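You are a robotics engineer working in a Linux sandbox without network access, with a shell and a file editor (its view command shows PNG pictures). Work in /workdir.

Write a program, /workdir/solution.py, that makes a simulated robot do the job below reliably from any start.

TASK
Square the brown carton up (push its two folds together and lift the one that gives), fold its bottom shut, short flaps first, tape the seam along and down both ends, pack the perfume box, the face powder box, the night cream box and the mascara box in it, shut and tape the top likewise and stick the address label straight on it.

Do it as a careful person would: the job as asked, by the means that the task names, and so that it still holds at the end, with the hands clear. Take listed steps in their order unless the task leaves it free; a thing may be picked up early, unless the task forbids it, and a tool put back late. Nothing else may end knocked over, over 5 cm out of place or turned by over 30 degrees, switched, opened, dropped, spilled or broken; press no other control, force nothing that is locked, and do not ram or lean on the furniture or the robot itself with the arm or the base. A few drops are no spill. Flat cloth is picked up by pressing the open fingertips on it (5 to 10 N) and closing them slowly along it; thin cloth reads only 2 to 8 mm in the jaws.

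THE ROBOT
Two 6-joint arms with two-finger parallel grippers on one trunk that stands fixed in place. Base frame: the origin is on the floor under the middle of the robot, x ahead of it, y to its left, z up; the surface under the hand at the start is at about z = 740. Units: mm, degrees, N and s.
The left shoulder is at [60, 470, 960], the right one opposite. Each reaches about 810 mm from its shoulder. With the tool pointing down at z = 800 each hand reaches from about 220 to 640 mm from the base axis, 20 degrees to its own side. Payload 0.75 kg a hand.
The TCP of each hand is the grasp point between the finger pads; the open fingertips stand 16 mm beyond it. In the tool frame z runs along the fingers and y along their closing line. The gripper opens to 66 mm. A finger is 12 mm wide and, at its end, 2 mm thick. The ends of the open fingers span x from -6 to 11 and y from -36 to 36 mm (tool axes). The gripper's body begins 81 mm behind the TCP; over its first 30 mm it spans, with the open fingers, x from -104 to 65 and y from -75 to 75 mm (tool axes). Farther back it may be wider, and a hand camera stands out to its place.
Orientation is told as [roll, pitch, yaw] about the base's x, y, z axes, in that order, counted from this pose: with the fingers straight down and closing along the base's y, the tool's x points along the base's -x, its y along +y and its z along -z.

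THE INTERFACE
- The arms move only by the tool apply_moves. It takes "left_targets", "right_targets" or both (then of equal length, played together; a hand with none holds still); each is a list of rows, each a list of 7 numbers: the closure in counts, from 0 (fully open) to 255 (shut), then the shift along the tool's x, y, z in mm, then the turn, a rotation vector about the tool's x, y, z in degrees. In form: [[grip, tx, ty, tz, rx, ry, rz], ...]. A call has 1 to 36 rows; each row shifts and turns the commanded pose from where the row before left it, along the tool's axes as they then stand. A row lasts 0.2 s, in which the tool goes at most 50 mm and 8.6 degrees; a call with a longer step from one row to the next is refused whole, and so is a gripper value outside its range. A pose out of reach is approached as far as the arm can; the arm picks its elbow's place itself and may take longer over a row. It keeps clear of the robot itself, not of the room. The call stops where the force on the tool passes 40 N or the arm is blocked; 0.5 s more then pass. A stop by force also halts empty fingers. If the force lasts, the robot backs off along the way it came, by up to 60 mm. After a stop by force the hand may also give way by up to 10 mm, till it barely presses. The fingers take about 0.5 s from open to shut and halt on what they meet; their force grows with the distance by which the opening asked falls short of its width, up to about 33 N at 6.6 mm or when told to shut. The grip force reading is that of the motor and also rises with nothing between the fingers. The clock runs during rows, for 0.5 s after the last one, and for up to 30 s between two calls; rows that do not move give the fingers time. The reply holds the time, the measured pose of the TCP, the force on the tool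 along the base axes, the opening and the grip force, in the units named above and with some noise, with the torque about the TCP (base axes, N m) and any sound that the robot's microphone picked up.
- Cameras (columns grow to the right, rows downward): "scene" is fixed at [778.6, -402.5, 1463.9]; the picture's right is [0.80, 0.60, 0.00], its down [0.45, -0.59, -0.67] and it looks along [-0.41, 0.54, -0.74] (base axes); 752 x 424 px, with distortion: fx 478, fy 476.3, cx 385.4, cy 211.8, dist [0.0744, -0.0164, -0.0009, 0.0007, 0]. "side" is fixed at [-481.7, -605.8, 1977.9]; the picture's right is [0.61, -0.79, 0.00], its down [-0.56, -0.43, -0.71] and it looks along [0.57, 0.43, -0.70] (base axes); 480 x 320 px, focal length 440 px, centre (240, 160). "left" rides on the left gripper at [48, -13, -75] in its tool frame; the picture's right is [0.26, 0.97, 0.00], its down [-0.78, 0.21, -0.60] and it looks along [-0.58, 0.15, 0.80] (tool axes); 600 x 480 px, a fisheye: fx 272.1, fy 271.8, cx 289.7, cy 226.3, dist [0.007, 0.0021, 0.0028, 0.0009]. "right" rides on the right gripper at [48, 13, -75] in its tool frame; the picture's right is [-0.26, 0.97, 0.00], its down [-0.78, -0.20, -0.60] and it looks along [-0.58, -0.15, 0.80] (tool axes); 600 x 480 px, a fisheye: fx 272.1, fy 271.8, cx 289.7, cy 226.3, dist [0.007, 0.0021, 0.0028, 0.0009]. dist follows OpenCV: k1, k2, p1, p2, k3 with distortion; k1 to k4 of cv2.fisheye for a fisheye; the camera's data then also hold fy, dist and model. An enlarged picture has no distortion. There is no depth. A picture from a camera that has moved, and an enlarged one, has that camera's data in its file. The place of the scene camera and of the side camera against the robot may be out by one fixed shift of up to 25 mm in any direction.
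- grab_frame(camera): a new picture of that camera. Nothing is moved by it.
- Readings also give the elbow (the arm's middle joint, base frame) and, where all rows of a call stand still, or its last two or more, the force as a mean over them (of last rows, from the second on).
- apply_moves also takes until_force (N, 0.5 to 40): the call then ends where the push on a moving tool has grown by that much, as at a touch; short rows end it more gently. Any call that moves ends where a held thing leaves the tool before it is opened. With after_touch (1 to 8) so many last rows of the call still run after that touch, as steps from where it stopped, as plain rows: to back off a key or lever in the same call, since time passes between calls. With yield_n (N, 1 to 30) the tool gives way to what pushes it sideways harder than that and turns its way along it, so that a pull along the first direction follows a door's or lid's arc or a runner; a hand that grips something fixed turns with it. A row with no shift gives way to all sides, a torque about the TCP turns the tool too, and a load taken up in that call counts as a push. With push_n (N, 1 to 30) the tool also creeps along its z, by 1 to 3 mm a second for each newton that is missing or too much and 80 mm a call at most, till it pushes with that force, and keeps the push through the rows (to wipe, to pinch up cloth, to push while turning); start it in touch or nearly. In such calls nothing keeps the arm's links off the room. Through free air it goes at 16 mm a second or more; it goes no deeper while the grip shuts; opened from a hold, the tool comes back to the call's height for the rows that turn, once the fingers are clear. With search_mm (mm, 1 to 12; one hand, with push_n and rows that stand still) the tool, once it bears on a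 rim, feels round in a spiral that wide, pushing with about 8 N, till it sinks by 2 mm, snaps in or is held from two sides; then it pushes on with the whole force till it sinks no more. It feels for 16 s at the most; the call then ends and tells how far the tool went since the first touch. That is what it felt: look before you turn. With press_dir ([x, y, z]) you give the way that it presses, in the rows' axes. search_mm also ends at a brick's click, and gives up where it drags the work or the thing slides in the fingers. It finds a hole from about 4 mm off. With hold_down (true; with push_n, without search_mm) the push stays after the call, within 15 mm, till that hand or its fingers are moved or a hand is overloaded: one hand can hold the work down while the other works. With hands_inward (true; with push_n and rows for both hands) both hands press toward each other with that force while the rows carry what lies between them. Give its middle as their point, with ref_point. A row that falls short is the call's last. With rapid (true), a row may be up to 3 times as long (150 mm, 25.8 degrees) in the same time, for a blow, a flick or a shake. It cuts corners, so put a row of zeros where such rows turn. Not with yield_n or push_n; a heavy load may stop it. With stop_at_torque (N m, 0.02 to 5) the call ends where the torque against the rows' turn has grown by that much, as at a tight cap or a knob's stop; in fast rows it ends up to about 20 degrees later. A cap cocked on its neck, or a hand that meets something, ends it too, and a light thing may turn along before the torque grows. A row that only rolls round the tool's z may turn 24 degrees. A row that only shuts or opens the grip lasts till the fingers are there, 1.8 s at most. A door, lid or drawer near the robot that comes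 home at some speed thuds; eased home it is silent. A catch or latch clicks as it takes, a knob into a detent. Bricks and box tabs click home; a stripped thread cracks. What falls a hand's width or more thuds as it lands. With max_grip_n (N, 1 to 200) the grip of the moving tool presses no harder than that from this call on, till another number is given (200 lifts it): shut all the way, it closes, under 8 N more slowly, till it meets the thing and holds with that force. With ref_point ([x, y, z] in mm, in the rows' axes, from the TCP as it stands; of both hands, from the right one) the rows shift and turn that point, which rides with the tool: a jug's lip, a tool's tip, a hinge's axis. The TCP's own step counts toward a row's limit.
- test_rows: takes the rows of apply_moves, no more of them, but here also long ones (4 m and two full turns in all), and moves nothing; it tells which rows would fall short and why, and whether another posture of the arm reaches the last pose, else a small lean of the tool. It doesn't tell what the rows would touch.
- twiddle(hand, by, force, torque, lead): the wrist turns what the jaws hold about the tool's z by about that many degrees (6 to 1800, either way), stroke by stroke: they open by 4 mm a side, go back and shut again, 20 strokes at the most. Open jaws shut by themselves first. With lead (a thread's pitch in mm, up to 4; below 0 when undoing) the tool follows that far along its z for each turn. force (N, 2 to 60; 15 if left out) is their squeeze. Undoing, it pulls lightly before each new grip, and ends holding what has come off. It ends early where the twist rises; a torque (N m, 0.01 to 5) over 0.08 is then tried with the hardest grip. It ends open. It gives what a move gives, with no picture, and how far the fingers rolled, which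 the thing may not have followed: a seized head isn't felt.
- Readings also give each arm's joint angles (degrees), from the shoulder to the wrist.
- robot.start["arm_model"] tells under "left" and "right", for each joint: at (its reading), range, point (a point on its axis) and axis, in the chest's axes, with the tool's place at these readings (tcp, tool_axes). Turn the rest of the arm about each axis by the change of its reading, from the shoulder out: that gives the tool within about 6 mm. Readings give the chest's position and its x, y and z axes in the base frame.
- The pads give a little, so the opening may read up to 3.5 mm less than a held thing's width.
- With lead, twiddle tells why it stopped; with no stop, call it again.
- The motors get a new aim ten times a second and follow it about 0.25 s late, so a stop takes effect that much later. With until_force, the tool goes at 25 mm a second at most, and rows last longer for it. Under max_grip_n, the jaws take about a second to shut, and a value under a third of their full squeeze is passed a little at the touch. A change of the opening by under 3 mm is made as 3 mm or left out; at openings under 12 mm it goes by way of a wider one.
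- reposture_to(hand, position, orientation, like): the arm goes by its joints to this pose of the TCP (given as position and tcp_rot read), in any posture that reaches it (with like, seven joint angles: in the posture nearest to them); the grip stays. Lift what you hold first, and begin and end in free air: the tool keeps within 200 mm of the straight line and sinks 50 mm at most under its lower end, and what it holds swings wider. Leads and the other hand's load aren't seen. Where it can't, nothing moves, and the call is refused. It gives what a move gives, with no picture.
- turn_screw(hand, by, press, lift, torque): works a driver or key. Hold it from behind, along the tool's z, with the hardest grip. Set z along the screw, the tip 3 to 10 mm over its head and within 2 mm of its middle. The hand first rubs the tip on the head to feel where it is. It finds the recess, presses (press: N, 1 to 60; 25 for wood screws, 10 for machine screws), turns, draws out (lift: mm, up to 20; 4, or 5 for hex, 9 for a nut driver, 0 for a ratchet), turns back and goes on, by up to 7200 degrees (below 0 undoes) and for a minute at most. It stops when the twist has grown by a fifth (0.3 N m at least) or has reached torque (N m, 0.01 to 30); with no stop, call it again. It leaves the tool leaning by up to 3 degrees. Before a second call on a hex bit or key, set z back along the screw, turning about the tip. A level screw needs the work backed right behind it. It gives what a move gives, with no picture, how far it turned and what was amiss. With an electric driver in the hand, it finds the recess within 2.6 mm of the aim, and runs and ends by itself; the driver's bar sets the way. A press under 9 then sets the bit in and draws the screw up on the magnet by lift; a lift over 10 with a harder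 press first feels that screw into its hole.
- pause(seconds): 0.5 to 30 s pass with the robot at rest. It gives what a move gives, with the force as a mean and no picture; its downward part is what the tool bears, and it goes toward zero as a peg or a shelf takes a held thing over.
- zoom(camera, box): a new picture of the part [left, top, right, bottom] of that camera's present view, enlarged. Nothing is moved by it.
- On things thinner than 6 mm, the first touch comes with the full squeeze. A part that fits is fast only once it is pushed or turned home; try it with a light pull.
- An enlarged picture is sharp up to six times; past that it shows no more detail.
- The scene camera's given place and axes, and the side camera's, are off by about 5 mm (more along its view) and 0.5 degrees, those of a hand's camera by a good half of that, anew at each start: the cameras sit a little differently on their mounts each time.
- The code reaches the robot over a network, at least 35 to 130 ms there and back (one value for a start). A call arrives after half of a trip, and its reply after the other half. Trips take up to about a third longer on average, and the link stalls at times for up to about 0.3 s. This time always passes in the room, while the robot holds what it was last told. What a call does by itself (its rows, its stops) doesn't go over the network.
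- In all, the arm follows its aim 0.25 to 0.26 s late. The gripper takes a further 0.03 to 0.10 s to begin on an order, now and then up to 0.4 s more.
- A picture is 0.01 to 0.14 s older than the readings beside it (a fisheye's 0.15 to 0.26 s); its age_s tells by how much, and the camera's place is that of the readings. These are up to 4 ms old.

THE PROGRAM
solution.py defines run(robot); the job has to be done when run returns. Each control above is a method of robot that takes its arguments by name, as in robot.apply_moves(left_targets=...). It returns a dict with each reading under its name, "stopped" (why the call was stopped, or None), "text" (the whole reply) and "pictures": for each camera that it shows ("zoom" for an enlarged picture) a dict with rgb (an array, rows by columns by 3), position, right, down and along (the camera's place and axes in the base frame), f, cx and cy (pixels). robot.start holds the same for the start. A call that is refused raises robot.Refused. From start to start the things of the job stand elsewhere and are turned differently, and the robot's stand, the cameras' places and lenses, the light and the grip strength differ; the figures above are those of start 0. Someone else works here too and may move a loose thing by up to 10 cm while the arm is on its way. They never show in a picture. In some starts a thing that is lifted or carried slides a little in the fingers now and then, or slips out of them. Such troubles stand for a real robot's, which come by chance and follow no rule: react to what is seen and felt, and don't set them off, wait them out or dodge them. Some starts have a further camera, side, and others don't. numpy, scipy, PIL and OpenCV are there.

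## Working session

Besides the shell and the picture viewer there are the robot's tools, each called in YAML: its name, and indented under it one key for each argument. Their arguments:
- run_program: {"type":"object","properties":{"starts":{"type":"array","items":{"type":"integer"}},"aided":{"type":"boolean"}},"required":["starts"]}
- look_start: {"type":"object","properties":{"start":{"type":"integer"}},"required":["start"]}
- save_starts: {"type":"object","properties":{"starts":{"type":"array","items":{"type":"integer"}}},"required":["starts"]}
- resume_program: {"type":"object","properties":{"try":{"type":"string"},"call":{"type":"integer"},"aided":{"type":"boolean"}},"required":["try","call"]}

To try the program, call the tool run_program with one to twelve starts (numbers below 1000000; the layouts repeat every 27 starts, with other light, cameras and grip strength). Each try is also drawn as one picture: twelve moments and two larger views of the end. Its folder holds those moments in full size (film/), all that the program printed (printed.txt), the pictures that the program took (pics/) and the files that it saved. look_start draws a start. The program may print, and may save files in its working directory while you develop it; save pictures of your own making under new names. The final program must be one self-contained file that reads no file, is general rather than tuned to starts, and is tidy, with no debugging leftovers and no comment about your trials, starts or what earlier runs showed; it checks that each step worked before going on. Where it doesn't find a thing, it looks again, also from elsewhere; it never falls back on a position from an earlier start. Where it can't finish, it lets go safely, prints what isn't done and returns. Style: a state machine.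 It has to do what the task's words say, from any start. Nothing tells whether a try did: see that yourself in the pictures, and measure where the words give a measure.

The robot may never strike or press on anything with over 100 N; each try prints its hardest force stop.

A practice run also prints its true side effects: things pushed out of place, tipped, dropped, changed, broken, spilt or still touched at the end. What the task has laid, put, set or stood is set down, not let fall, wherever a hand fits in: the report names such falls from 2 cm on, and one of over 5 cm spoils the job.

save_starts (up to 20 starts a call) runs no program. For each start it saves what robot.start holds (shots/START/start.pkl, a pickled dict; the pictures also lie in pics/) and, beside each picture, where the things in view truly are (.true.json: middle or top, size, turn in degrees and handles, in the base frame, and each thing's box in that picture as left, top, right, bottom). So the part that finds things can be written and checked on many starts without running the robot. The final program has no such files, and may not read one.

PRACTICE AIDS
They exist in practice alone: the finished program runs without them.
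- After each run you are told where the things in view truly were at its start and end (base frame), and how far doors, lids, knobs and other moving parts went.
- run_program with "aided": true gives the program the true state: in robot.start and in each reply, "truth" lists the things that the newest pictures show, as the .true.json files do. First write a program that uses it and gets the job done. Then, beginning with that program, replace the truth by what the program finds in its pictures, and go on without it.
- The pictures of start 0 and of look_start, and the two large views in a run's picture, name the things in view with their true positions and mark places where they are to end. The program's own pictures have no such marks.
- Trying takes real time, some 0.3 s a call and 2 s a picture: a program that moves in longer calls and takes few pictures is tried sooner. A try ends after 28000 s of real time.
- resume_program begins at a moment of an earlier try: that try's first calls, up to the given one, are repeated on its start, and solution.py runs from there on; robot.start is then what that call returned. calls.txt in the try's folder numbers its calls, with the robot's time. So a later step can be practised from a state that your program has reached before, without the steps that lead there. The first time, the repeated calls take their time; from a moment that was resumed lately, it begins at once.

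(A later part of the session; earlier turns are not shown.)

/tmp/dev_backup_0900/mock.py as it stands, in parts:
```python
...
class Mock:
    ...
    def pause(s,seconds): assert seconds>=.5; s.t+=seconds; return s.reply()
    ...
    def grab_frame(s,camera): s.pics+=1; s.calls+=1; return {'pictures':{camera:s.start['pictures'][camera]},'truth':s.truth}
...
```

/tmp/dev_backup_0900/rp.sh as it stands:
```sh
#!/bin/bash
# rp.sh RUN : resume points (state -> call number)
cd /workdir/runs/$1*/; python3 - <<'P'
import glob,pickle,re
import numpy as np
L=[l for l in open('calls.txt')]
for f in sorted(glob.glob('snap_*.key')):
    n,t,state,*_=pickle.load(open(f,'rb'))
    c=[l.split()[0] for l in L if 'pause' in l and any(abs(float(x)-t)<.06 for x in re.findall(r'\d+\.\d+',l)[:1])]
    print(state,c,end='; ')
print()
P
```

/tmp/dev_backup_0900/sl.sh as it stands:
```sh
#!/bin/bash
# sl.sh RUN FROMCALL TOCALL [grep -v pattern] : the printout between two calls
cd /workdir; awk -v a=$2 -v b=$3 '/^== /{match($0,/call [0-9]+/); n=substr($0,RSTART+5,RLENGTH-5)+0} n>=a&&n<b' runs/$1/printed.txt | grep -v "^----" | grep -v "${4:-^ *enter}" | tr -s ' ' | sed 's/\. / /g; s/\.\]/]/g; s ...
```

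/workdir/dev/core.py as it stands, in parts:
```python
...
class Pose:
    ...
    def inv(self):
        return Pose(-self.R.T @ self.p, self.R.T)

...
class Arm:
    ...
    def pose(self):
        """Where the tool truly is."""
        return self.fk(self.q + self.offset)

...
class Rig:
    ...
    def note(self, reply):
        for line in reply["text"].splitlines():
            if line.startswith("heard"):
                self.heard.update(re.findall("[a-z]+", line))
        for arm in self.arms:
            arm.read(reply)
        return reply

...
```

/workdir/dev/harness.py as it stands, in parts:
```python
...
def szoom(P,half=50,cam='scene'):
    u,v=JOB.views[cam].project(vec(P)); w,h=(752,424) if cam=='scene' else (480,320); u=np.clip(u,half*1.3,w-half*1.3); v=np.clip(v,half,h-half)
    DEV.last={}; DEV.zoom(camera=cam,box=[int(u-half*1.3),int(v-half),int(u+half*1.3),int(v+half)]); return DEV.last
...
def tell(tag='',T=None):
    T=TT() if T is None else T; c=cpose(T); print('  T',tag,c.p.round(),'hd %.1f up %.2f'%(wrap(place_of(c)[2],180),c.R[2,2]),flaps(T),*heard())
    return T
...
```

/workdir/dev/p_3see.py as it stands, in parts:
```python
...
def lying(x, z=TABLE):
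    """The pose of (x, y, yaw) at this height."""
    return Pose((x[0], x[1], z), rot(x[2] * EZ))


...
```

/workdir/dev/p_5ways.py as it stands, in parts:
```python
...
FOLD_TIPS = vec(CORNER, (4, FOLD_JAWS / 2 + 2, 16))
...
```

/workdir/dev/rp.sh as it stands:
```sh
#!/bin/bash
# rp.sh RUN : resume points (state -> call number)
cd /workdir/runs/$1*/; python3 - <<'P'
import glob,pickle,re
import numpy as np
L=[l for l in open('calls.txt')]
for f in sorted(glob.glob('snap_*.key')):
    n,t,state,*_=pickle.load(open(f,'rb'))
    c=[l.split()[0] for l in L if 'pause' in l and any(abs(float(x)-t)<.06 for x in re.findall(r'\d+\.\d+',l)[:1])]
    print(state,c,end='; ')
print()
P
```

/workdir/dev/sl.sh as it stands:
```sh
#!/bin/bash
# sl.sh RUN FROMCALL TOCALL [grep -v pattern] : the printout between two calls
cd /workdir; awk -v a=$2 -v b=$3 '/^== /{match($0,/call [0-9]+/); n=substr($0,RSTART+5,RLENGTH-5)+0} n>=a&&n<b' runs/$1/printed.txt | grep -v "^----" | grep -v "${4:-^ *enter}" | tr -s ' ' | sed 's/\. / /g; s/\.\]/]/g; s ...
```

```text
--------------------------------------------------------------------------------------------------------------------------------------------------------------------------------------------------------------------------------------------------------------------------------------------------------------------------------------------------------------------------------------------------------------------------------------------------------------------------------------------------------------------------------------------------------------------------------------------------------------------------------------------------------------------------------------------------------------------------------------------------------------------------------------------------------------------------------------------------------------------------------------------------------------------------------------------------------------------------------------------------------------------------------------------------------------------------------------------------------------------------------------------------------------------------------------------------------------------------------------------------------------------------------------------------------------------------------------------------------------------------------------------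----------------------------------------------------------------------------------------------------------------------------------------------------------------------------------------------------------------------------------------------------------------------------------------------------------------------------------------------------------------------------------------------------------------------------------------------------------------------------------------------------------------------------------------------------------------------------------------------------------------------------------------------------------------------------------------------------------------------------------------------------------------------------------------

start 56: the program ran to its end; ended at 335 s after 192 calls; force stops 0; side effects: none; picture: runs/111_start56/film.png
truly, at the start (base frame, mm): perfume box middle [342.0, 317.0, 757.0], turned 47.0 degrees; brown carton inside top [395.0, 132.0, 813.0], turned -100.0 degrees; face powder box middle [624.0, -58.0, 752.0], turned 172.0 degrees; night cream box middle [564.0, 313.0, 758.0], turned 47.0 degrees; mascara box middle [396.0, -236.0, 751.0], turned 101.0 degrees; address label middle [538.0, -244.0, 815.0], turned -85.0 degrees; brown carton left bottom flap middle [363.0, 168.0, 748.0], turned to 0.0 degrees (shut 90.0, open 0.0); brown carton front bottom flap middle [354.0, 139.0, 742.0], turned to 0.0 degrees (shut 90.0, open 0.0); brown carton left wall middle [440.0, 154.0, 748.0], turned to 2.0 degrees (shut 90.0, open 0.0); brown carton back bottom flap middle [330.0, 1.0, 751.0], turned to 0.0 degrees (shut 90.0, open 0.0); brown carton right bottom flap middle [328.0, -29.0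, 744.0], turned to -0.0 degrees (shut 90.0, open 0.0); brown carton back wall middle [410.0, -13.0, 751.0], turned to 178.0 degrees (shut 90.0, open 0.0); brown carton right wall middle [404.0, -43.0, 744.0], turned to 2.0 degrees (shut 90.0, open 0.0); brown carton left top flap middle [516.0, 141.0, 748.0], turned to 0.0 degrees (shut 90.0, open 0.0); brown carton front top flap middle [514.0, 110.0, 742.0], turned to 0.0 degrees (shut 90.0, open 0.0); brown carton right top flap middle [481.0, -56.0, 744.0], turned to -0.0 degrees (shut 90.0, open 0.0)
truly, at the end (base frame, mm): brown carton middle [434.0, 125.0, 742.0], turned -100.0 degrees; perfume box middle [331.0, 510.0, 757.0], turned 98.0 degrees; brown carton inside top [395.0, 132.0, 813.0], turned -100.0 degrees; face powder box middle [653.0, -56.0, 752.0], turned -163.0 degrees; night cream box middle [315.0, 391.0, 758.0], turned 75.0 degrees; mascara box middle [396.0, -236.0, 751.0], turned 101.0 degrees; address label middle [538.0, -244.0, 815.0], turned -85.0 degrees; purple sponge pack middle [355.0, -360.0, 785.0], turned -90.0 degrees; hook rack sign middle [395.0, -575.0, 766.0], turned -90.0 degrees; pink sponge pack middle [455.0, -360.0, 785.0], turned -90.0 degrees; red tape gun middle [514.0, 476.0, 769.0], turned 9.0 degrees; notched bar middle [330.0, -575.0, 749.0], turned -90.0 degrees; orange sponge pack middle [555.0, -360.0, 785.0], turned -90.0 degrees; hook rack base middle [515.0, -575.0, 751.0], turned -90.0 degrees
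truly, parts that move: brown carton left bottom flap turns from 90 (shut) to 0 (open) degrees: 0 at the start, 0 to 0 on the way, 0 at the end; brown carton front bottom flap turns from 90 (shut) to 0 (open) degrees: 0 at the start, 0 to 0 on the way, 0 at the end; brown carton left wall turns from 90 (shut) to 0 (open) degrees: 2 at the start, 2 to 2 on the way, 2 at the end; brown carton back bottom flap turns from 90 (shut) to 0 (open) degrees: 0 at the start, 0 to 0 on the way, 0 at the end; brown carton right bottom flap turns from 90 (shut) to 0 (open) degrees: -0 at the start, -0 to -0 on the way, -0 at the end; brown carton back wall turns from 90 (shut) to 0 (open) degrees: 178 at the start, 178 to 178 on the way, 178 at the end; brown carton right wall turns from 90 (shut) to 0 (open) degrees: 2 at the start, 2 to 2 on the way, 2 at the end; brown carton left top flap turns from 90 (shut) to 0 (open) degrees: 0 at the start, 0 to 0 on the way, 0 at the end

clear: the face powder box is not where it was
  T  [0. 0. 0.] hd 0.0 up 1.00 
== back_off (call 184, 330 s)
== clear (call 185, 331 s)
clear: the right arm has no posture for its way
  T  [0. 0. 0.] hd 0.0 up 1.00 
== back_off (call 188, 332 s)
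== clear (call 189, 334 s)
clear: the right arm has no posture for its way
  T  [0. 0. 0.] hd 0.0 up 1.00 
== end at back_off (call 192, 335 s) 8 to do
------------------------------------------------------------------------------------------------------------------------------------------------------------------------------------------------------------------------------------------------------------------------------------------------------------------------------------------------------------------------------------------------------------------------------------------------------------------------------------------------------------------------------------------------------------------------------------------------------------------------------------------------------------------------------------------------------------------------------------------------------------------------------------------------------------------------------------------------------------------------------------------------------------------------------------------------------------------------------------------------------------------------------------------------------------------------------------------------------------------------------------------------------------------------------------------------------------------------------------------------------------------------------------------------------------------------------------------------------------------------------------------------------------------------------------------------------------------------------------------------------------------------------------------------------------------------------------------------------------------------------------------------------------------------------------------------------------------------------------------------------------------------------------------------------------------------------------------------------------------------------------------------------------------------------------------------------------------------------------------------------------------------------------------------------------------------------------------------------------------------------------------------------------------------------------

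start 57: the program ran to its end; ended at 150 s after 93 calls; force stops 0; side effects: none; picture: runs/111_start57/film.png
truly, at the start (base frame, mm): brown carton middle [338.0, 114.0, 742.0], turned -90.0 degrees; perfume box middle [330.0, 335.0, 757.0], turned 33.0 degrees; brown carton inside top [299.0, 114.0, 813.0], turned -90.0 degrees; face powder box middle [339.0, -241.0, 752.0], turned 61.0 degrees; night cream box middle [463.0, 367.0, 758.0], turned -73.0 degrees; mascara box middle [582.0, -60.0, 751.0], turned -133.0 degrees; address label middle [416.0, -238.0, 815.0], turned -77.0 degrees; brown carton left wall middle [338.0, 144.0, 748.0], turned to 2.0 degrees (shut 90.0, open 0.0); brown carton left top flap middle [416.0, 144.0, 748.0], turned to 0.0 degrees (shut 90.0, open 0.0); brown carton left bottom flap middle [261.0, 144.0, 748.0], turned to 0.0 degrees (shut 90.0, open 0.0); brown carton front top flap middle [420.0, 114.0, 742.0], turned to 0.0 degrees (shut 90.0, open 0.0); brown carton front bottom flap middle [257.0, 114.0, 742.0], turned to 0.0 degrees (shut 90.0, open 0.0); brown carton back bottom flap middle [257.0, -26.0, 751.0], turned to 0.0 degrees (shut 90.0, open 0.0); brown carton back wall middle [339.0, -26.0, 751.0], turned to 178.0 degrees (shut 90.0, open 0.0); brown carton right bottom flap middle [261.0, -56.0, 744.0], turned to -0.0 degrees (shut 90.0, open 0.0); brown carton right wall middle [339.0, -56.0, 744.0], turned to 2.0 degrees (shut 90.0, open 0.0)
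truly, at the end (base frame, mm): perfume box middle [330.0, 335.0, 757.0], turned 33.0 degrees; brown carton inside top [299.0, 114.0, 813.0], turned -90.0 degrees; face powder box middle [339.0, -241.0, 752.0], turned 61.0 degrees; night cream box middle [463.0, 367.0, 758.0], turned -73.0 degrees; mascara box middle [582.0, -60.0, 751.0], turned -133.0 degrees; address label middle [416.0, -238.0, 815.0], turned -77.0 degrees; brown carton front bottom flap middle [257.0, 114.0, 742.0], turned to 0.0 degrees (shut 90.0, open 0.0); brown carton left bottom flap middle [261.0, 144.0, 748.0], turned to 0.0 degrees (shut 90.0, open 0.0); brown carton back bottom flap middle [257.0, -26.0, 751.0], turned to 0.0 degrees (shut 90.0, open 0.0); brown carton left wall middle [338.0, 144.0, 748.0], turned to 2.0 degrees (shut 90.0, open 0.0); brown carton right bottom flap middle [261.0, -56.0, 744.0], turned to -0.0 degrees (shut 90.0, open 0.0); brown carton back wall middle [339.0, -26.0, 751.0], turned to 178.0 degrees (shut 90.0, open 0.0); brown carton right wall middle [339.0, -56.0, 744.0], turned to 2.0 degrees (shut 90.0, open 0.0); brown carton left top flap middle [416.0, 144.0, 748.0], turned to 0.0 degrees (shut 90.0, open 0.0); brown carton front top flap middle [420.0, 114.0, 742.0], turned to 0.0 degrees (shut 90.0, open 0.0); brown carton back top flap middle [420.0, -26.0, 751.0], turned to 0.0 degrees (shut 90.0, open 0.0)
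truly, parts that move: brown carton left wall turns from 90 (shut) to 0 (open) degrees: 2 at the start, 2 to 2 on the way, 2 at the end; brown carton left top flap turns from 90 (shut) to 0 (open) degrees: 0 at the start, 0 to 0 on the way, 0 at the end; brown carton left bottom flap turns from 90 (shut) to 0 (open) degrees: 0 at the start, 0 to 0 on the way, 0 at the end; brown carton front top flap turns from 90 (shut) to 0 (open) degrees: 0 at the start, 0 to 0 on the way, 0 at the end; brown carton front bottom flap turns from 90 (shut) to 0 (open) degrees: 0 at the start, 0 to 0 on the way, 0 at the end; brown carton back bottom flap turns from 90 (shut) to 0 (open) degrees: 0 at the start, 0 to 0 on the way, 0 at the end; brown carton back wall turns from 90 (shut) to 0 (open) degrees: 178 at the start, 178 to 178 on the way, 178 at the end; brown carton right bottom flap turns from 90 (shut) to 0 (open) degrees: -0 at the start, -0 to -0 on the way, -0 at the end
=2 rb=0 rw=2
== back_off (call 89, 148 s)
back_off: the right arm does not reach [193.  97. 948.]
  T  [339.  49. 749.] hd -84.9 up 0.09 bb=0 bw=178 fb=0 ft=0 lb=0 lt=0 lw=2 rb=0 rw=2
== back_off (call 91, 149 s)
back_off: the right arm does not reach [193.  97. 948.]
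  T  [339.  49. 749.] hd -84.9 up 0.09 bb=0 bw=178 fb=0 ft=0 lb=0 lt=0 lw=2 rb=0 rw=2
== end at back_off (call 93, 150 s) 8 to do
------------------------------------------------------------------------------------------------------------------------------------------------------------------------------------------------------------------------------------------------------------------------------------------------------------------------------------------------------------------------------------------------------------------------------------------------------------------------------------------------------------------------------------------------------------------------------------------------------------------------------------------------------------------------------------------------------------------------------------------------------------------------------------------------------------------------------------------------------------------------------------------------------------------------------------------------------------------------------------------------------------------------------------------------------------------------------------------------------------------------------------------------------------------------------------------------------------------------------------------------------------------------------------------------------------------------------------------------------------------------------------------------------------------------------------------------------------------------------------------------------------------------------------------------------------------------------------------------------------------------------------------------------------------------------------------------------------------------------------------------------------------------------------------------------------------------------------------------------------------------------------------------------------------------------------------------------------------------------------------------------------------------------------------------------------------------------------------------------------------------------------------------------------------------------------

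start 69: the program ran to its end; ended at 225 s after 136 calls; force stops 0; side effects: none; picture: runs/111_start69/film.png
truly, at the start (base frame, mm): brown carton middle [495.0, 105.0, 742.0], turned -90.0 degrees; perfume box middle [373.0, 262.0, 757.0], turned 121.0 degrees; brown carton inside top [455.0, 105.0, 813.0], turned -90.0 degrees; face powder box middle [445.0, -283.0, 752.0], turned -140.0 degrees; night cream box middle [537.0, 294.0, 758.0], turned 123.0 degrees; mascara box middle [665.0, -125.0, 751.0], turned -121.0 degrees; address label middle [613.0, -240.0, 815.0], turned -90.0 degrees; hook rack sign middle [445.0, -625.0, 766.0], turned -90.0 degrees; notched bar middle [380.0, -625.0, 749.0], turned -90.0 degrees; brown carton left bottom flap middle [418.0, 135.0, 748.0], turned to 0.0 degrees (shut 90.0, open 0.0); saddle hook middle [456.0, -825.0, 771.0], turned -90.0 degrees; brown carton front bottom flap middle [414.0, 105.0, 742.0], turned to 0.0 degrees (shut 90.0, open 0.0); brown carton left wall middle [495.0, 135.0, 748.0], turned to 2.0 degrees (shut 90.0, open 0.0); saddle hook middle [456.0, -870.0, 771.0], turned -90.0 degrees; hook holder middle [478.0, -870.0, 760.0], turned -90.0 degrees; hook rack base middle [565.0, -625.0, 751.0], turned -90.0 degrees
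truly, at the end (base frame, mm): brown carton middle [495.0, 105.0, 742.0], turned -90.0 degrees; perfume box middle [451.0, 557.0, 757.0], turned 102.0 degrees; brown carton inside top [455.0, 105.0, 813.0], turned -90.0 degrees; face powder box middle [445.0, -283.0, 752.0], turned -140.0 degrees; night cream box middle [375.0, 481.0, 758.0], turned -179.0 degrees; mascara box middle [665.0, -125.0, 751.0], turned -121.0 degrees; address label middle [613.0, -240.0, 815.0], turned -90.0 degrees; purple sponge pack middle [405.0, -410.0, 785.0], turned -90.0 degrees; pink sponge pack middle [505.0, -410.0, 785.0], turned -90.0 degrees; hook rack sign middle [445.0, -625.0, 766.0], turned -90.0 degrees; red tape gun middle [524.0, 410.0, 769.0], turned 0.0 degrees; notched bar middle [380.0, -625.0, 749.0], turned -90.0 degrees; orange sponge pack middle [605.0, -410.0, 785.0], turned -90.0 degrees; hook rack base middle [565.0, -625.0, 751.0], turned -90.0 degrees
truly, parts that move: brown carton left bottom flap turns from 90 (shut) to 0 (open) degrees: 0 at the start, 0 to 0 on the way, 0 at the end; brown carton front bottom flap turns from 90 (shut) to 0 (open) degrees: 0 at the start, 0 to 0 on the way, 0 at the end; brown carton left wall turns from 90 (shut) to 0 (open) degrees: 2 at the start, 2 to 2 on the way, 2 at the end; brown carton left top flap turns from 90 (shut) to 0 (open) degrees: 0 at the start, 0 to 0 on the way, 0 at the end; brown carton front top flap turns from 90 (shut) to 0 (open) degrees: 0 at the start, 0 to 0 on the way, 0 at the end; brown carton back bottom flap turns from 90 (shut) to 0 (open) degrees: 0 at the start, 0 to 0 on the way, 0 at the end; brown carton back wall turns from 90 (shut) to 0 (open) degrees: 178 at the start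, 178 to 178 on the way, 178 at the end; brown carton right bottom flap turns from 90 (shut) to 0 (open) degrees: -0 at the start, -0 to -0 on the way, -0 at the end
clear: the right arm has no posture for its way
  T  [0. 0. 0.] hd 0.0 up 1.00 
== back_off (call 128, 220 s)
== clear (call 129, 221 s)
clear: the right arm has no posture for its way
  T  [0. 0. 0.] hd 0.0 up 1.00 
== back_off (call 132, 222 s)
== clear (call 133, 224 s)
clear: the right arm has no posture for its way
  T  [0. 0. 0.] hd 0.0 up 1.00 
== end at back_off (call 136, 225 s) 8 to do
-----------------------------------------------------------------------------------------------------------------------------------------------------------------------------------------------------------------------------------------------------------------------------------------------------------------------------------------------------------------------------------------------------------------------------------------------------------------------------------------------------------------------------------------------------------------------------------------------------------------------------------------------------------------------------------------------------------------------------------------------------------------------------------------------------------------------------------------------------------------------------------------------------------------------------------------------------------------------------------------------------------------------------------------------------------------------------------------------------------------------------------------------------------------------------------------------------------------------------------------------------------------------------------------------------------------------------------------------------------------------------------------------------------------------------------------------------------------------------------------------------------------------------------------------------------------------------------------------------------------------------------------------------------------------------------------------------------------------------------------------------------------------------------------------------------------------------------------------------------------------------------------------------------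-------------------------------------------------------------------------------------------------------------------------------------------------------------------------------------------------------------------------------------------------------------------------

start 77: the program ran to its end; ended at 583 s after 287 calls; force stops 0; side effects: none; picture: runs/111_start77/film.png
truly, at the start (base frame, mm): perfume box middle [291.0, 291.0, 757.0], turned 5.0 degrees; brown carton inside top [357.0, 144.0, 813.0], turned -93.0 degrees; face powder box middle [469.0, -153.0, 752.0], turned 93.0 degrees; night cream box middle [382.0, 387.0, 758.0], turned 132.0 degrees; mascara box middle [659.0, 105.0, 751.0], turned -132.0 degrees; address label middle [537.0, -133.0, 815.0], turned -103.0 degrees; brown carton back bottom flap middle [308.0, 6.0, 751.0], turned to 0.0 degrees (shut 90.0, open 0.0); brown carton right bottom flap middle [310.0, -24.0, 744.0], turned to -0.0 degrees (shut 90.0, open 0.0); brown carton back wall middle [389.0, 2.0, 751.0], turned to 178.0 degrees (shut 90.0, open 0.0); brown carton right wall middle [388.0, -28.0, 744.0], turned to 2.0 degrees (shut 90.0, open 0.0); brown carton left bottom flap middle [320.0, 176.0, 748.0], turned to 0.0 degrees (shut 90.0, open 0.0); brown carton left wall middle [398.0, 172.0, 748.0], turned to 2.0 degrees (shut 90.0, open 0.0); brown carton front bottom flap middle [315.0, 146.0, 742.0], turned to 0.0 degrees (shut 90.0, open 0.0); brown carton left top flap middle [475.0, 168.0, 748.0], turned to 0.0 degrees (shut 90.0, open 0.0); brown carton back top flap middle [470.0, -2.0, 751.0], turned to 0.0 degrees (shut 90.0, open 0.0); brown carton right top flap middle [465.0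, -32.0, 744.0], turned to -0.0 degrees (shut 90.0, open 0.0)
truly, at the end (base frame, mm): brown carton middle [460.0, 92.0, 742.0], turned -100.0 degrees; perfume box middle [324.0, 467.0, 757.0], turned 89.0 degrees; brown carton inside top [421.0, 99.0, 813.0], turned -100.0 degrees; face powder box middle [305.0, 314.0, 752.0], turned -82.0 degrees; night cream box middle [382.0, 387.0, 758.0], turned 132.0 degrees; mascara box middle [399.0, 571.0, 751.0], turned -113.0 degrees; address label middle [537.0, -133.0, 815.0], turned -103.0 degrees; hook rack sign middle [395.0, -525.0, 766.0], turned -90.0 degrees; notched bar middle [330.0, -525.0, 749.0], turned -90.0 degrees; purple sponge pack middle [355.0, -310.0, 785.0], turned -90.0 degrees; pink sponge pack middle [455.0, -310.0, 785.0], turned -90.0 degrees; hook rack base middle [515.0, -525.0, 751.0], turned -90.0 degrees; red tape gun middle [554.0, 523.0, 769.0], turned 6.0 degrees; orange sponge pack middle [555.0, -310.0, 785.0], turned -90.0 degrees; saddle hook middle [406.0, -725.0, 771.0], turned -90.0 degrees
truly, parts that move: brown carton back bottom flap turns from 90 (shut) to 0 (open) degrees: 0 at the start, 0 to 0.4 on the way, 0.4 at the end; brown carton right bottom flap turns from 90 (shut) to 0 (open) degrees: -0 at the start, -0.1 to 0.1 on the way, -0.1 at the end; brown carton back wall turns from 90 (shut) to 0 (open) degrees: 178 at the start, 150.2 to 178 on the way, 175.4 at the end; brown carton right wall turns from 90 (shut) to 0 (open) degrees: 2 at the start, 2 to 29.8 on the way, 4.6 at the end; brown carton left bottom flap turns from 90 (shut) to 0 (open) degrees: 0 at the start, 0 to 0.3 on the way, 0.3 at the end; brown carton left wall turns from 90 (shut)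 to 0 (open) degrees: 2 at the start, 2 to 29.8 on the way, 4.6 at the end; brown carton front bottom flap turns from 90 (shut) to 0 (open) degrees: 0 at the start, 0 to 0.1 on the way, 0.1 at the end; brown carton left top flap turns from 90 (shut) to 0 (open) degrees: 0 at the start, -1.1 to 0 on the way, -1.1 at the end
d_up: the carton is not as it should be
  T  [0. 0. 0.] hd 0.0 up 1.00 
== back_off (call 269, 549 s)
== stand_up (call 270, 551 s)
   carton [452.6  42.8  -9.6  12.5   1.7] 0.3 [0.5 1.3 0.2 0.6 1.6]
   carton searched [463.6 -75.7   2.3  77.5   0. ] 0.08 [7.1 4.4 3.4 2.1 3. ]
stand_up: the carton is not as it should be
  T  [0. 0. 0.] hd 0.0 up 1.00 
== end at back_off (call 287, 582 s) 8 to do
--------------------------------------------------------------------------------------------------------------------------------------------------------------------------------------------------------------------------------------------------------------------------------------------------------------------------------------------------------------------------------------------------------------------------------------------------------------------------------------------------------------------------------------------------------------------------------------------------------------------------------------------------------------------------------------------------------------------------------------------------------------------------------------------------------------------------------------------------------------------------------------------------------------------------------------------------------------------------------------------------------------------------------------------------------------------------------------------------------------------------------------------------------------------------------------------------------------------------------------------------------------------------------------------------------------------------------------------------------------------------------------------------------------------------------------------------------------------------------------------------------------------------------------------------------------------------------------------------------------------------------------------------------------------------------------------------------------------------------------------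----------------------------------------------------------------------------------------------------------------------------------------------------------------------------------------------------------------------------------------------------------------------------------------------------------------------------------------------------------------------------------------------------------------------------------------

start 79: the program ran to its end; ended at 1034 s after 536 calls; force stops 0; side effects: pc carton left bottom is still touched; pc gun is still touched; pc carton back bottom is still touched; pc carton front bottom is still touched; picture: runs/111_start79/film.png
truly, at the start (base frame, mm): brown carton middle [395.0, 105.0, 742.0], turned -90.0 degrees; perfume box middle [305.0, 270.0, 757.0], turned -90.0 degrees; brown carton inside top [355.0, 105.0, 813.0], turned -90.0 degrees; face powder box middle [548.0, -7.0, 752.0], turned 174.0 degrees; night cream box middle [411.0, 296.0, 758.0], turned 25.0 degrees; mascara box middle [359.0, -289.0, 751.0], turned -42.0 degrees; address label middle [513.0, -240.0, 815.0], turned -90.0 degrees; red tape gun middle [423.0, 410.0, 769.0], turned 0.0 degrees; brown carton left top flap middle [472.0, 135.0, 748.0], turned to 0.0 degrees (shut 90.0, open 0.0); brown carton left wall middle [395.0, 135.0, 748.0], turned to 2.0 degrees (shut 90.0, open 0.0); brown carton front top flap middle [476.0, 105.0, 742.0], turned to 0.0 degrees (shut 90.0, open 0.0); brown carton right bottom flap middle [318.0, -65.0, 744.0], turned to -0.0 degrees (shut 90.0, open 0.0); brown carton back bottom flap middle [314.0, -35.0, 751.0], turned to 0.0 degrees (shut 90.0, open 0.0); brown carton left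 bottom flap middle [318.0, 135.0, 748.0], turned to 0.0 degrees (shut 90.0, open 0.0); brown carton right wall middle [395.0, -65.0, 744.0], turned to 2.0 degrees (shut 90.0, open 0.0); brown carton back wall middle [395.0, -35.0, 751.0], turned to 178.0 degrees (shut 90.0, open 0.0)
truly, at the end (base frame, mm): brown carton middle [388.0, 60.0, 856.0], turned -135.0 degrees; perfume box middle [349.0, 541.0, 757.0], turned -75.0 degrees; brown carton inside top [439.0, 9.0, 896.0], turned -135.0 degrees; face powder box middle [335.0, 314.0, 752.0], turned -128.0 degrees; night cream box middle [487.0, 556.0, 758.0], turned -78.0 degrees; mascara box middle [579.0, 514.0, 751.0], turned 94.0 degrees; address label middle [513.0, -240.0, 815.0], turned -90.0 degrees; brown carton left bottom flap middle [488.0, 58.0, 883.0], turned to 114.7 degrees (shut 90.0, open 0.0); brown carton front bottom flap middle [393.0, 55.0, 937.0], turned to 11.2 degrees (shut 90.0, open 0.0); red tape gun middle [335.0, 362.0, 1081.0], turned 179.0 degrees; brown carton left wall middle [511.0, 81.0, 856.0], turned to 90.1 degrees (shut 90.0, open 0.0); brown carton back bottom flap middle [465.0, -16.0, 902.0], turned to 90.3 degrees (shut 90.0, open 0.0); brown carton right bottom flap middle [392.0, -37.0, 898.0], turned to 90.0 degrees (shut 90.0, open 0.0); brown carton back wall middle [490.0, -42.0, 856.0], turned to 89.9 degrees (shut 90.0, open 0.0); brown carton front top flap middle [388.0, 60.0, 775.0], turned to 0.5 degrees (shut 90.0, open 0.0); brown carton left top flap middle [511.0, 81.0, 779.0], turned to -0.0 degrees (shut 90.0, open 0.0)
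truly, parts that move: brown carton left top flap turns from 90 (shut) to 0 (open) degrees: 0 at the start, 0 to 0 on the way, -0 at the end; brown carton left wall turns from 90 (shut) to 0 (open) degrees: 2 at the start, 2 to 135 on the way, 90.1 at the end; brown carton front top flap turns from 90 (shut) to 0 (open) degrees: 0 at the start, -1 to 0.9 on the way, 0.5 at the end; brown carton right bottom flap turns from 90 (shut) to 0 (open) degrees: -0 at the start, -0.7 to 96.9 on the way, 90 at the end; brown carton back bottom flap turns from 90 (shut) to 0 (open) degrees: 0 at the start, -2 to 90.3 on the way, 90.3 at the end; brown carton left bottom flap turns from 90 (shut) to 0 (open) degrees: 0 at the start, 0 to 114.7 on the way, 114.7 at the end; brown carton right wall turns from 90 (shut) to 0 (open) degrees: 2 at the start, 2 to 135 on the way, 90 at the end; brown carton back wall turns from 90 (shut) to 0 (open) degrees: 178 at the start, 45 to 178 on the way, 89.9 at the end
0.] [ 14.  23. 125.  -0.  32.  13.] 12
== take_gun (call 520, 1011 s)
   enter left 0 [ 14.   7. 121.   0.  52.  13.] [-14.   3. 117.  83. 102. 100.] 19
   gun [-1.9 -3.   0.6] 0.98
== start_tape (call 534, 1033 s)
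start_tape: the left arm has no posture for its way
  T  [439.   9. 856.] hd 45.0 up -1.00 bb=90 bw=90 fb=11 ft=0 lb=115 lt=0 lw=90 rb=90
== end at back_off (call 536, 1034 s) 7 to do
------------------------------------------------------------------------------------------------------------------------------------------------------------------------------------------------------------------------------------------------------------------------------------------------------------------------------------------------------------------------------------------------------------------------------------------------------------------------------------------------------------------------------------------------------------------------------------------------------------------------------------------------------------------------------------------------------------------------------------------------------------------------------------------------------------------------------------------------------------------------------------------------------------------------------------------------------------------------------------------------------------------------------------------------------------------------------------------------------------------------------------------------------------------------------------------------------------------------------------------------------------------------------------------------------------------------------------------------------------------------------------------------------------------------------------------------------------------------------------------------------------------------------------------------------------------------------------------------------------------------------------------------------------------------------------------------------------------------------------------------------------------------------------------------------------------------------------------------------------------------------------------------------------------------------------------------------------------------------------------------------------------------------------------------------------------------------------------------------------------------------------------------------------------------------------

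start 59: the program ran to its end; ended at 942 s after 466 calls; force stops 0; side effects: pc carton back bottom is still touched; pc carton front bottom is still touched; pc gun is still touched; picture: runs/111_start59/film.png
truly, at the start (base frame, mm): brown carton middle [338.0, 12.0, 742.0], turned -67.0 degrees; perfume box middle [298.0, 293.0, 757.0], turned 179.0 degrees; brown carton inside top [301.0, -4.0, 813.0], turned -67.0 degrees; face powder box middle [318.0, -303.0, 752.0], turned 164.0 degrees; night cream box middle [384.0, 250.0, 758.0], turned 120.0 degrees; mascara box middle [550.0, 5.0, 751.0], turned -106.0 degrees; address label middle [456.0, -315.0, 815.0], turned -64.0 degrees; brown carton left top flap middle [398.0, 69.0, 748.0], turned to 0.0 degrees (shut 90.0, open 0.0); brown carton left wall middle [326.0, 39.0, 748.0], turned to 2.0 degrees (shut 90.0, open 0.0); brown carton front top flap middle [413.0, 43.0, 742.0], turned to 0.0 degrees (shut 90.0, open 0.0); brown carton back bottom flap middle [316.0, -149.0, 751.0], turned to 0.0 degrees (shut 90.0, open 0.0); brown carton back wall middle [391.0, -118.0, 751.0], turned to 178.0 degrees (shut 90.0, open 0.0); brown carton right bottom flap middle [331.0, -175.0, 744.0], turned to -0.0 degrees (shut 90.0, open 0.0); brown carton right wall middle [403.0, -146.0, 744.0], turned to 2.0 degrees (shut 90.0, open 0.0); brown carton left bottom flap middle [255.0, 10.0, 748.0], turned to 0.0 degrees (shut 90.0, open 0.0); brown carton back top flap middle [467.0, -86.0, 751.0], turned to 0.0 degrees (shut 90.0, open 0.0)
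truly, at the end (base frame, mm): brown carton middle [356.0, 133.0, 856.0], turned -140.0 degrees; perfume box middle [306.0, 499.0, 757.0], turned -84.0 degrees; brown carton inside top [402.0, 78.0, 896.0], turned -140.0 degrees; face powder box middle [590.0, 544.0, 752.0], turned -83.0 degrees; night cream box middle [381.0, 557.0, 758.0], turned 155.0 degrees; mascara box middle [580.0, 317.0, 751.0], turned -67.0 degrees; address label middle [456.0, -315.0, 815.0], turned -64.0 degrees; brown carton left bottom flap middle [450.0, 119.0, 898.0], turned to 90.0 degrees (shut 90.0, open 0.0); brown carton back bottom flap middle [420.0, 46.0, 902.0], turned to 90.3 degrees (shut 90.0, open 0.0); brown carton front bottom flap middle [379.0, 105.0, 902.0], turned to 90.3 degrees (shut 90.0, open 0.0); red tape gun middle [356.0, 357.0, 1081.0], turned -173.0 degrees; brown carton left wall middle [478.0, 141.0, 856.0], turned to 87.6 degrees (shut 90.0, open 0.0); brown carton back wall middle [443.0, 19.0, 856.0], turned to 92.4 degrees (shut 90.0, open 0.0); brown carton right bottom flap middle [349.0, 33.0, 898.0], turned to 90.0 degrees (shut 90.0, open 0.0); brown carton left top flap middle [478.0, 141.0, 779.0], turned to -0.0 degrees (shut 90.0, open 0.0); brown carton right wall middle [321.0, 11.0, 856.0], turned to 87.6 degrees (shut 90.0, open 0.0)
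truly, parts that move: brown carton left top flap turns from 90 (shut) to 0 (open) degrees: 0 at the start, 0 to 0 on the way, -0 at the end; brown carton left wall turns from 90 (shut) to 0 (open) degrees: 2 at the start, 2 to 135 on the way, 87.6 at the end; brown carton front top flap turns from 90 (shut) to 0 (open) degrees: 0 at the start, 0 to 2.8 on the way, 2.8 at the end; brown carton back bottom flap turns from 90 (shut) to 0 (open) degrees: 0 at the start, -1.8 to 90.3 on the way, 90.3 at the end; brown carton back wall turns from 90 (shut) to 0 (open) degrees: 178 at the start, 45 to 178 on the way, 92.4 at the end; brown carton right bottom flap turns from 90 (shut) to 0 (open) degrees: -0 at the start, -0.6 to 103.4 on the way, 90 at the end; brown carton right wall turns from 90 (shut) to 0 (open) degrees: 2 at the start, 2 to 135 on the way, 87.6 at the end; brown carton left bottom flap turns from 90 (shut) to 0 (open) degrees: 0 at the start, -0.1 to 95.5 on the way, 90 at the end
 100.] [  7.  27. 118.   0.  36.  13.] 13
== take_gun (call 451, 919 s)
   enter left 0 [  7.  11. 114.   0.  54.  13.] [-14.   2. 118.  86.  97. 100.] 12
   gun [ 3.  -3.   0.2] 0.98
== start_tape (call 464, 941 s)
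start_tape: the left arm has no posture for its way
  T  [400.  76. 856.] hd 39.0 up -1.00 bb=90 bw=92 fb=90 lb=90 lt=0 lw=88 rb=90 rw=88
== end at back_off (call 466, 942 s) 7 to do
------------------------------------------------------------------------------------------------------------------------------------------------------------------------------------------------------------------------------------------------------------------------------------------------------------------------------------------------------------------------------------------------------------------------------------------------------------------------------------------------------------------------------------------------------------------------------------------------------------------------------------------------------------------------------------------------------------------------------------------------------------------------------------------------------------------------------------------------------------------------------------------------------------------------------------------------------------------------------------------------------------------------------------------------------------------------------------------------------------------------------------------------------------------------------------------------------------------------------------------------------------------------------------------------------------------------------------------------------------------------------------------------------------------------------------------------------------------------------------------------------------------------------------------------------------------------------------------------------------------------------------------------------------------------------------------------------------------------------------------------------------------------------------------------------------------------------------------------------------------------------------------------------------------------------------------------------------------------------------------------------------------------------------------------------------------------------------------------------------------------------------------------------------------------------------
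```

```bash
cd /workdir; for s in 27 31 79 59; do echo "#### $s"; awk '/^== trap_short/{p=1} p' runs/111_start$s/printed.txt | grep -v "^----\|enter" | tr -s ' ' | sed 's/\. / /g; s/\.\]/]/g; s/\[ /[/g' | cut -c1-140 | head -9; done
```

```text
#### 27
== trap_short_flaps (call 402, 778 s)
 flap 2.4
 R right 65 moved [4 1 1] [-1 -0 -0] bb=61 fb=-2 lb=95 lw=88 rb=95 l [0 2 -3] F[1 1 5] w66.0 r [1 -1 4] F[-5 -6 1] w2.4
 flap 2.4
== fold_long_flaps (call 410, 797 s)
 R left moved [3 3 3] [-2 -0 -0] bb=63 fb=28 lb=87 lw=88 rb=89 l [-2 2 -5] F[-1 9 2] w0.0 r [0 4 4] F[1 -6 -0] w2.4
 R left moved [10 -18 -1] [-0 0 -4] bb=66 fb=58 lb=88 lw=88 rb=89 l [8 -0 20] F[1 16 32] w0.0 r [8 -15 -2] F[-9 -12 -0] w2.4
fold_long_flaps: the left flap does not give
 T [409 93 855] hd 23.3 up -1.00 bb=66 bt=11 bw=92 fb=58 lb=88 lw=88 rb=89 rt=0 rw=88
#### 31
== trap_short_flaps (call 406, 768 s)
 flap 2.4
 R right 65 moved [-2 -0 1] [-1 -0 -1] bb=60 fb=-2 lb=94 lw=87 rb=94 l [2 1 -2] F[1 -1 4] w66.0 r [1 2 7] F[-3 -6 2] w2.4
 flap 2.4
== fold_long_flaps (call 420, 797 s)
 R left moved [-4 -1 4] [-3 0 -2] bb=61 fb=24 lb=87 lw=88 rb=89 l [2 1 -2] F[-1 9 2] w0.0 r [0 6 9] F[-0 -7 1] w2.4
 R left moved [3 -18 -0] [-1 0 -6] bb=62 fb=54 lb=88 lw=89 rb=88 l [10 -3 25] F[-0 13 31] w0.0 r [6 -10 3] F[-6 -8 -1] w2.4
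fold_long_flaps: the left flap does not give
 T [388 92 856] hd 21.3 up -1.00 bb=62 bt=7 bw=91 fb=55 lb=88 lw=89 rb=88 rt=-1 rw=89
#### 79
== trap_short_flaps (call 426, 821 s)
 flap 2.3
 R right 65 moved [-3 2 1] [-1 0 -1] bb=60 fb=-1 lb=94 lw=88 rb=94 l [0 -1 -3] F[-0 2 4] w65.9 r [4 -1 4] F[-4 -7 1] w2.5
 flap 2.5
== fold_long_flaps (call 438, 853 s)
 R left moved [-5 4 3] [-3 0 0] bb=62 fb=26 lb=87 lw=88 rb=89 l [0 -0 2] F[-2 9 2] w0.0 r [3 3 5] F[0 -6 1] w2.4
 R left moved [1 -13 -1] [-0 0 -3] bb=64 fb=54 lb=88 lw=89 rb=88 l [7 -2 27] F[0 14 32] w0.0 r [9 -12 -1] F[-9 -13 -0] w2.4
fold_long_flaps: the left flap does not give
 T [389 96 855] hd 24.0 up -1.00 bb=64 bt=12 bw=91 fb=54 lb=88 lw=89 rb=88 rt=0 rw=89
#### 59
== trap_short_flaps (call 360, 728 s)
 flap 2.4
 R right 65 moved [3 4 0] [0 0 -1] bb=62 fb=-1 lb=96 lw=88 rb=96 l [3 3 -5] F[0 3 4] w66.0 r [3 -3 0] F[-5 -6 3] w2.4
 flap 2.4
== fold_long_flaps (call 369, 751 s)
 R left moved [1 8 1] [-1 0 -0] bb=65 fb=30 lb=87 lw=88 rb=89 l [-0 -1 -2] F[-2 9 2] w0.0 r [1 1 -0] F[0 -7 0] w2.4
 R left moved [8 -12 -0] [0 0 -3] bb=67 fb=63 lb=88 lw=88 rb=89 l [8 -2 20] F[1 17 33] w0.0 r [7 -15 -4] F[-10 -10 0] w2.4
fold_long_flaps: the left flap does not give
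 T [387 125 856] hd 27.9 up -1.00 bb=67 bt=12 bw=92 fb=63 lb=88 lw=88 rb=89 rt=0 rw=88
```

```bash
cd /workdir; dev/sl.sh 111_start56 100 186 "^  T\|best" | tail -22; echo; dev/sl.sh 111_start57 0 90 "^  T" | tail -6; echo; dev/sl.sh 111_start69 0 129 "^  T\|best\|enter" | tail -16;  echo; dev/sl.sh 111_start77 0 255 "^  T\|enter" | grep -A3 -m1 best;  dev/sl.sh 111_start77 200 262 "^  T"; dev/rp.sh 111_start27 | tr '\n' ' ' | cut -c1-600
```

```text
== clear (call 106, 191 s)
 enter left 0 [17 43 62 -0 75 -26] [17 50 66 -0 64 -26] 62
 box night cream box [1 -1.2 -0.7] 0.96
 enter left 0 [17 7 135 0 39 -0] [17 15 136 0 29 -0] 25
== clear (call 123, 215 s)
 enter right 19 [46 51 70 -55 33 79] [42 56 62 -51 31 71] 14
 box face powder box [0.6 0.1 1.2] 0.93
 search face powder box [(array([644.9, -59.8, 6.9]), np.float64(0.94)), (array([630.2, -61.5, 96.3]), np.float64(0.67)), (array([644.9, -47.4, 65.6])
== clear (call 144, 256 s)
 enter right 19 [44 51 68 -53 32 76] [40 59 55 -46 33 65] 9
 box face powder box [0.6 -2 -7.1] 0.9
 search face powder box [(array([622.2, -65 , 8.1]), np.float64(0.28)), (array([620.9, -71.2, 114 ]), np.float64(0.19)), (array([658.7, -54.8, 16.9]),
== clear (call 166, 298 s)
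 enter right 19 [42 53 63 -48 34 69] [40 61 50 -42 36 61] 13
 box face powder box [-1.6 -0.7 1.1] 0.0
 search face powder box [(array([626.3, -64.6, 10.1]), np.float64(0.3)), (array([644.5, -61.4, 106.7]), np.float64(0.69)), (array([660.5, -53.6, 15.3]
clear: the face powder box is not where it was
== back_off (call 184, 330 s)
== clear (call 185, 331 s)
clear: the right arm has no posture for its way

travel right the right arm is not where it was sent [83.2 70 4.7 -32.9 111.5 33.9] [84.4 55.8 36.8 -33.4 95.2 46.4]
travel right the right arm is not where it was sent [85.7 70 3.7 -36.1 110.4 37.3] [84.4 55.8 36.8 -33.4 95.2 46.4]
travel right the right arm is not where it was sent [87 70 3.8 -37.8 108.6 40.2] [84.4 55.8 36.8 -33.4 95.2 46.4]
survey: the right arm is not where it was sent
== back_off (call 89, 148 s)
back_off: the right arm does not reach [193 97 948]

== survey (call 0, 0 s)
flat [494.6 37.1 0.8] 0.8719512195121951
== find_things (call 86, 152 s)
tape gun [428.6 393.7 0.4] 0.84
label [616.5 -236.2 180.2] 0.56
perfume box [370.2 261.7 31.7] 0.92
night cream box [534.4 296.8 35 ] 0.83
face powder box [448.5 -280.7 39.8] 0.67
mascara box [666.6 -120.1 149.5] 0.73
== clear (call 87, 162 s)
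 box night cream box [0.6 -1.2 -1 ] 0.89
== clear (call 105, 187 s)
 box perfume box [0.9 0.5 0.4] 0.96
== clear (call 124, 216 s)
clear: the right arm has no posture for its way
== back_off (call 128, 220 s)

 best [385 105 22] [70 18 17 16 19] deck
 best [450 45 -10] [95 60 9 15] deck
 best [400 45 0] [30 98 7] feeder
 cpu 15
== square (call 209, 422 s)
 enter left 0 [21 35 88 28 55 -95] [13 47 90 57 57 -126] 60
 enter right 0 [32 28 107 55 31 -3] [44 41 73 47 35 23] 22
 met 11 {'rests': array([2.7, 11.4]), 'folds': array([164.5, -177.5])} [159.7 -178.8] [3.4 11.4]
 16 -2.3270711824083605 [3.3 44.5]
 closer 9.48438189155371 [4 76.3]
 top [149.7 -4.2] [6.7 134.8]
 over [-2 114.4 93.1]
== stand_up (call 232, 475 s)
 carton [449.7 32 -10 7.9 1.8] 0.51 [0.3 0.8 0.2 0.3 1.2]
 carton searched [466.5 -94.7 3.9 86.4 0 ] 0.05 [8 4.6 3.6 2.5 3 ]
stand_up: the carton is not as it should be
== back_off (call 251, 516 s)
== stand_up (call 252, 517 s)
 carton [450.1 32.3 -10 8.1 2 ] 0.48 [0.3 0.8 0.2 0.4 1.2]
 carton searched [471.3 -85.3 5.8 81.7 0.1] 0.08 [7.6 4.7 3.7 2.4 2.9]
stand_up: the carton is not as it should be
find_things ['89']; clear ['90']; clear ['106']; clear ['122']; clear ['140']; clear ['163']; clear ['182']; clear ['202']; drag ['203']; drag ['218']; drag ['234']; drag ['250']; square ['261']; stand_up ['281']; crease_flaps ['315']; fold_short_flaps ['352']; hold_short_flaps ['380']; trap_short_flaps ['402']; fold_long_flaps ['410']; back_off ['419']; press_left_flap ['425']; shut_lid ['447']; take_gun ['465']; start_tape ['478']; back_off ['479']; put_gun_back ['482']; take_gun ['490']; start_tape ['503']; back_off ['504'];  
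```

```bash
cd /workdir; ls runs/111_start77 | grep -v snap; sed -n '76,80p' runs/111_start57/calls.txt | cut -c1-200;  sed -n '222,228p' runs/111_start77/calls.txt | cut -c1-200; grep -h -A4 "  met" runs/11[01]_*/printed.txt | tr -s ' ' | sed 's/array//g; s/\([0-9]\.[0-9]\)[0-9]*/\1/g' | grep -v "^--\| T " | paste - - - - | cut -c1-200
```

```text
calls.txt
film
film.png
pics
printed.txt
shots.pkl
solution.py
76 123.7 s pause
77 123.8 s grab_frame
78 127.5 s apply_moves
79 128.5 s pause
80 128.6 s grab_frame
222 444.6 s apply_moves
223 447.9 s apply_moves
224 450.1 s apply_moves
225 456.1 s apply_moves
226 462.1 s apply_moves
227 464.4 s apply_moves
228 466.5 s apply_moves
 met 3 {'rests': ([6.1, 8.5]), 'folds': ([ 164.4, -177.6])} [ 162.3 -176.8] [7.2 9.4]	 16 -1.8 [ 6.6 42.6]	 closer 10.9 [ 7.2 78.7]	 top [164.4 -3.7] [ 9.9 138.9]
 met 5 {'rests': ([ 4.7, 10.4]), 'folds': ([ 164., -178.])} [ 161.2 -178.3] [ 5.3 10.8]	 16 -3.0 [ 5.3 45.4]	 closer 11.4 [ 5.9 77.1]	 top [160. -5.2] [ 8.7 139.6]
 met 5 {'rests': ([ 3.4, 10.2]), 'folds': ([ 164.3, -177.7])} [ 161.6 -177.9] [ 4. 10.4]	 16 -2.0 [ 4.1 39. ]	 closer 9.0 [ 4.5 73.4]	 top [161.9 -2.9] [ 7.2 139.1]
 met 5 {'rests': ([3.9, 8.5]), 'folds': ([ 163.6, -178.4])} [ 159.3 -178.1] [4.4 8.9]	 16 -2.7 [ 4.2 41.9]	 closer 10.7 [ 5. 77.4]	 top [159.6 -4.4] [ 8. 138.1]
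 met 3 {'rests': ([6.5, 8.8]), 'folds': ([ 162.7, -179.3])} [ 160.3 -179.4] [ 7.5 10.4]	 16 -1.8 [ 7.4 36.5]	 closer 9.1 [ 7.5 72.9]	 top [161.9 -6. ] [ 10.1 138.9]
 met 3 {'rests': ([ 6.3, 10. ]), 'folds': ([ 163.8, -178.2])} [ 161.1 -177.4] [ 6.6 10.4]	 16 -2.0 [ 6.7 38.1]	 closer 9.1 [ 7.3 72.3]	 top [161.4 -2.7] [ 9.8 139.1]
 met 7 {'rests': ([5.7, 8.7]), 'folds': ([ 162.6, -179.4])} [ 160. -180.] [5.9 9.2]	 16 -2.6 [ 6. 41.4]	 closer 10.8 [ 6.6 75.9]	 top [161.4 -4.8] [ 9.3 139.3]
 met 11 {'rests': ([ 2.7, 11.4]), 'folds': ([ 164.5, -177.5])} [ 159.7 -178.8] [ 3.4 11.4]	 16 -2.3 [ 3.3 44.5]	 closer 9.4 [ 4. 76.3]	 top [149.7 -4.2] [ 6.7 134.8]
 met 5 {'rests': ([ 4.3, 10.6]), 'folds': ([ 163.9, -178.1])} [ 160.5 -179.6] [ 4.9 10.7]	 16 -3.1 [ 4.9 47.3]	 closer 12.4 [ 5.4 81.8]	 top [160.6 -3.8] [ 7.9 139.5]
```

```bash
cd /workdir; cat runs/111_start77/printed.txt | sed -n '/== square/,/== stand_up/p' | grep " T "; cat <<'E' | dev/mk.sh
END='square'; FIRST='square'
def before(j):
    R=j.right; f=lying(j.flat); print(f.inv()@R.pose@FOLD_TIPS[1],R.width,R.force,j.left.force)
    szoom(R.pose@FOLD_TIPS[1],18); DEV.grab_frame(camera='right'); tell()
    for i in range(3): j.rig.note(DEV.pause(seconds=1)); print(f.inv()@R.pose@FOLD_TIPS[1],R.force)
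    tell()
E
```

```text
  T R off [449.  21. 739.] hd 83.4 up 0.14 bb=0 bt=0 bw=175 fb=0 ft=1 lb=0 lt=-1 lw=5 rt=0 rw=5
```

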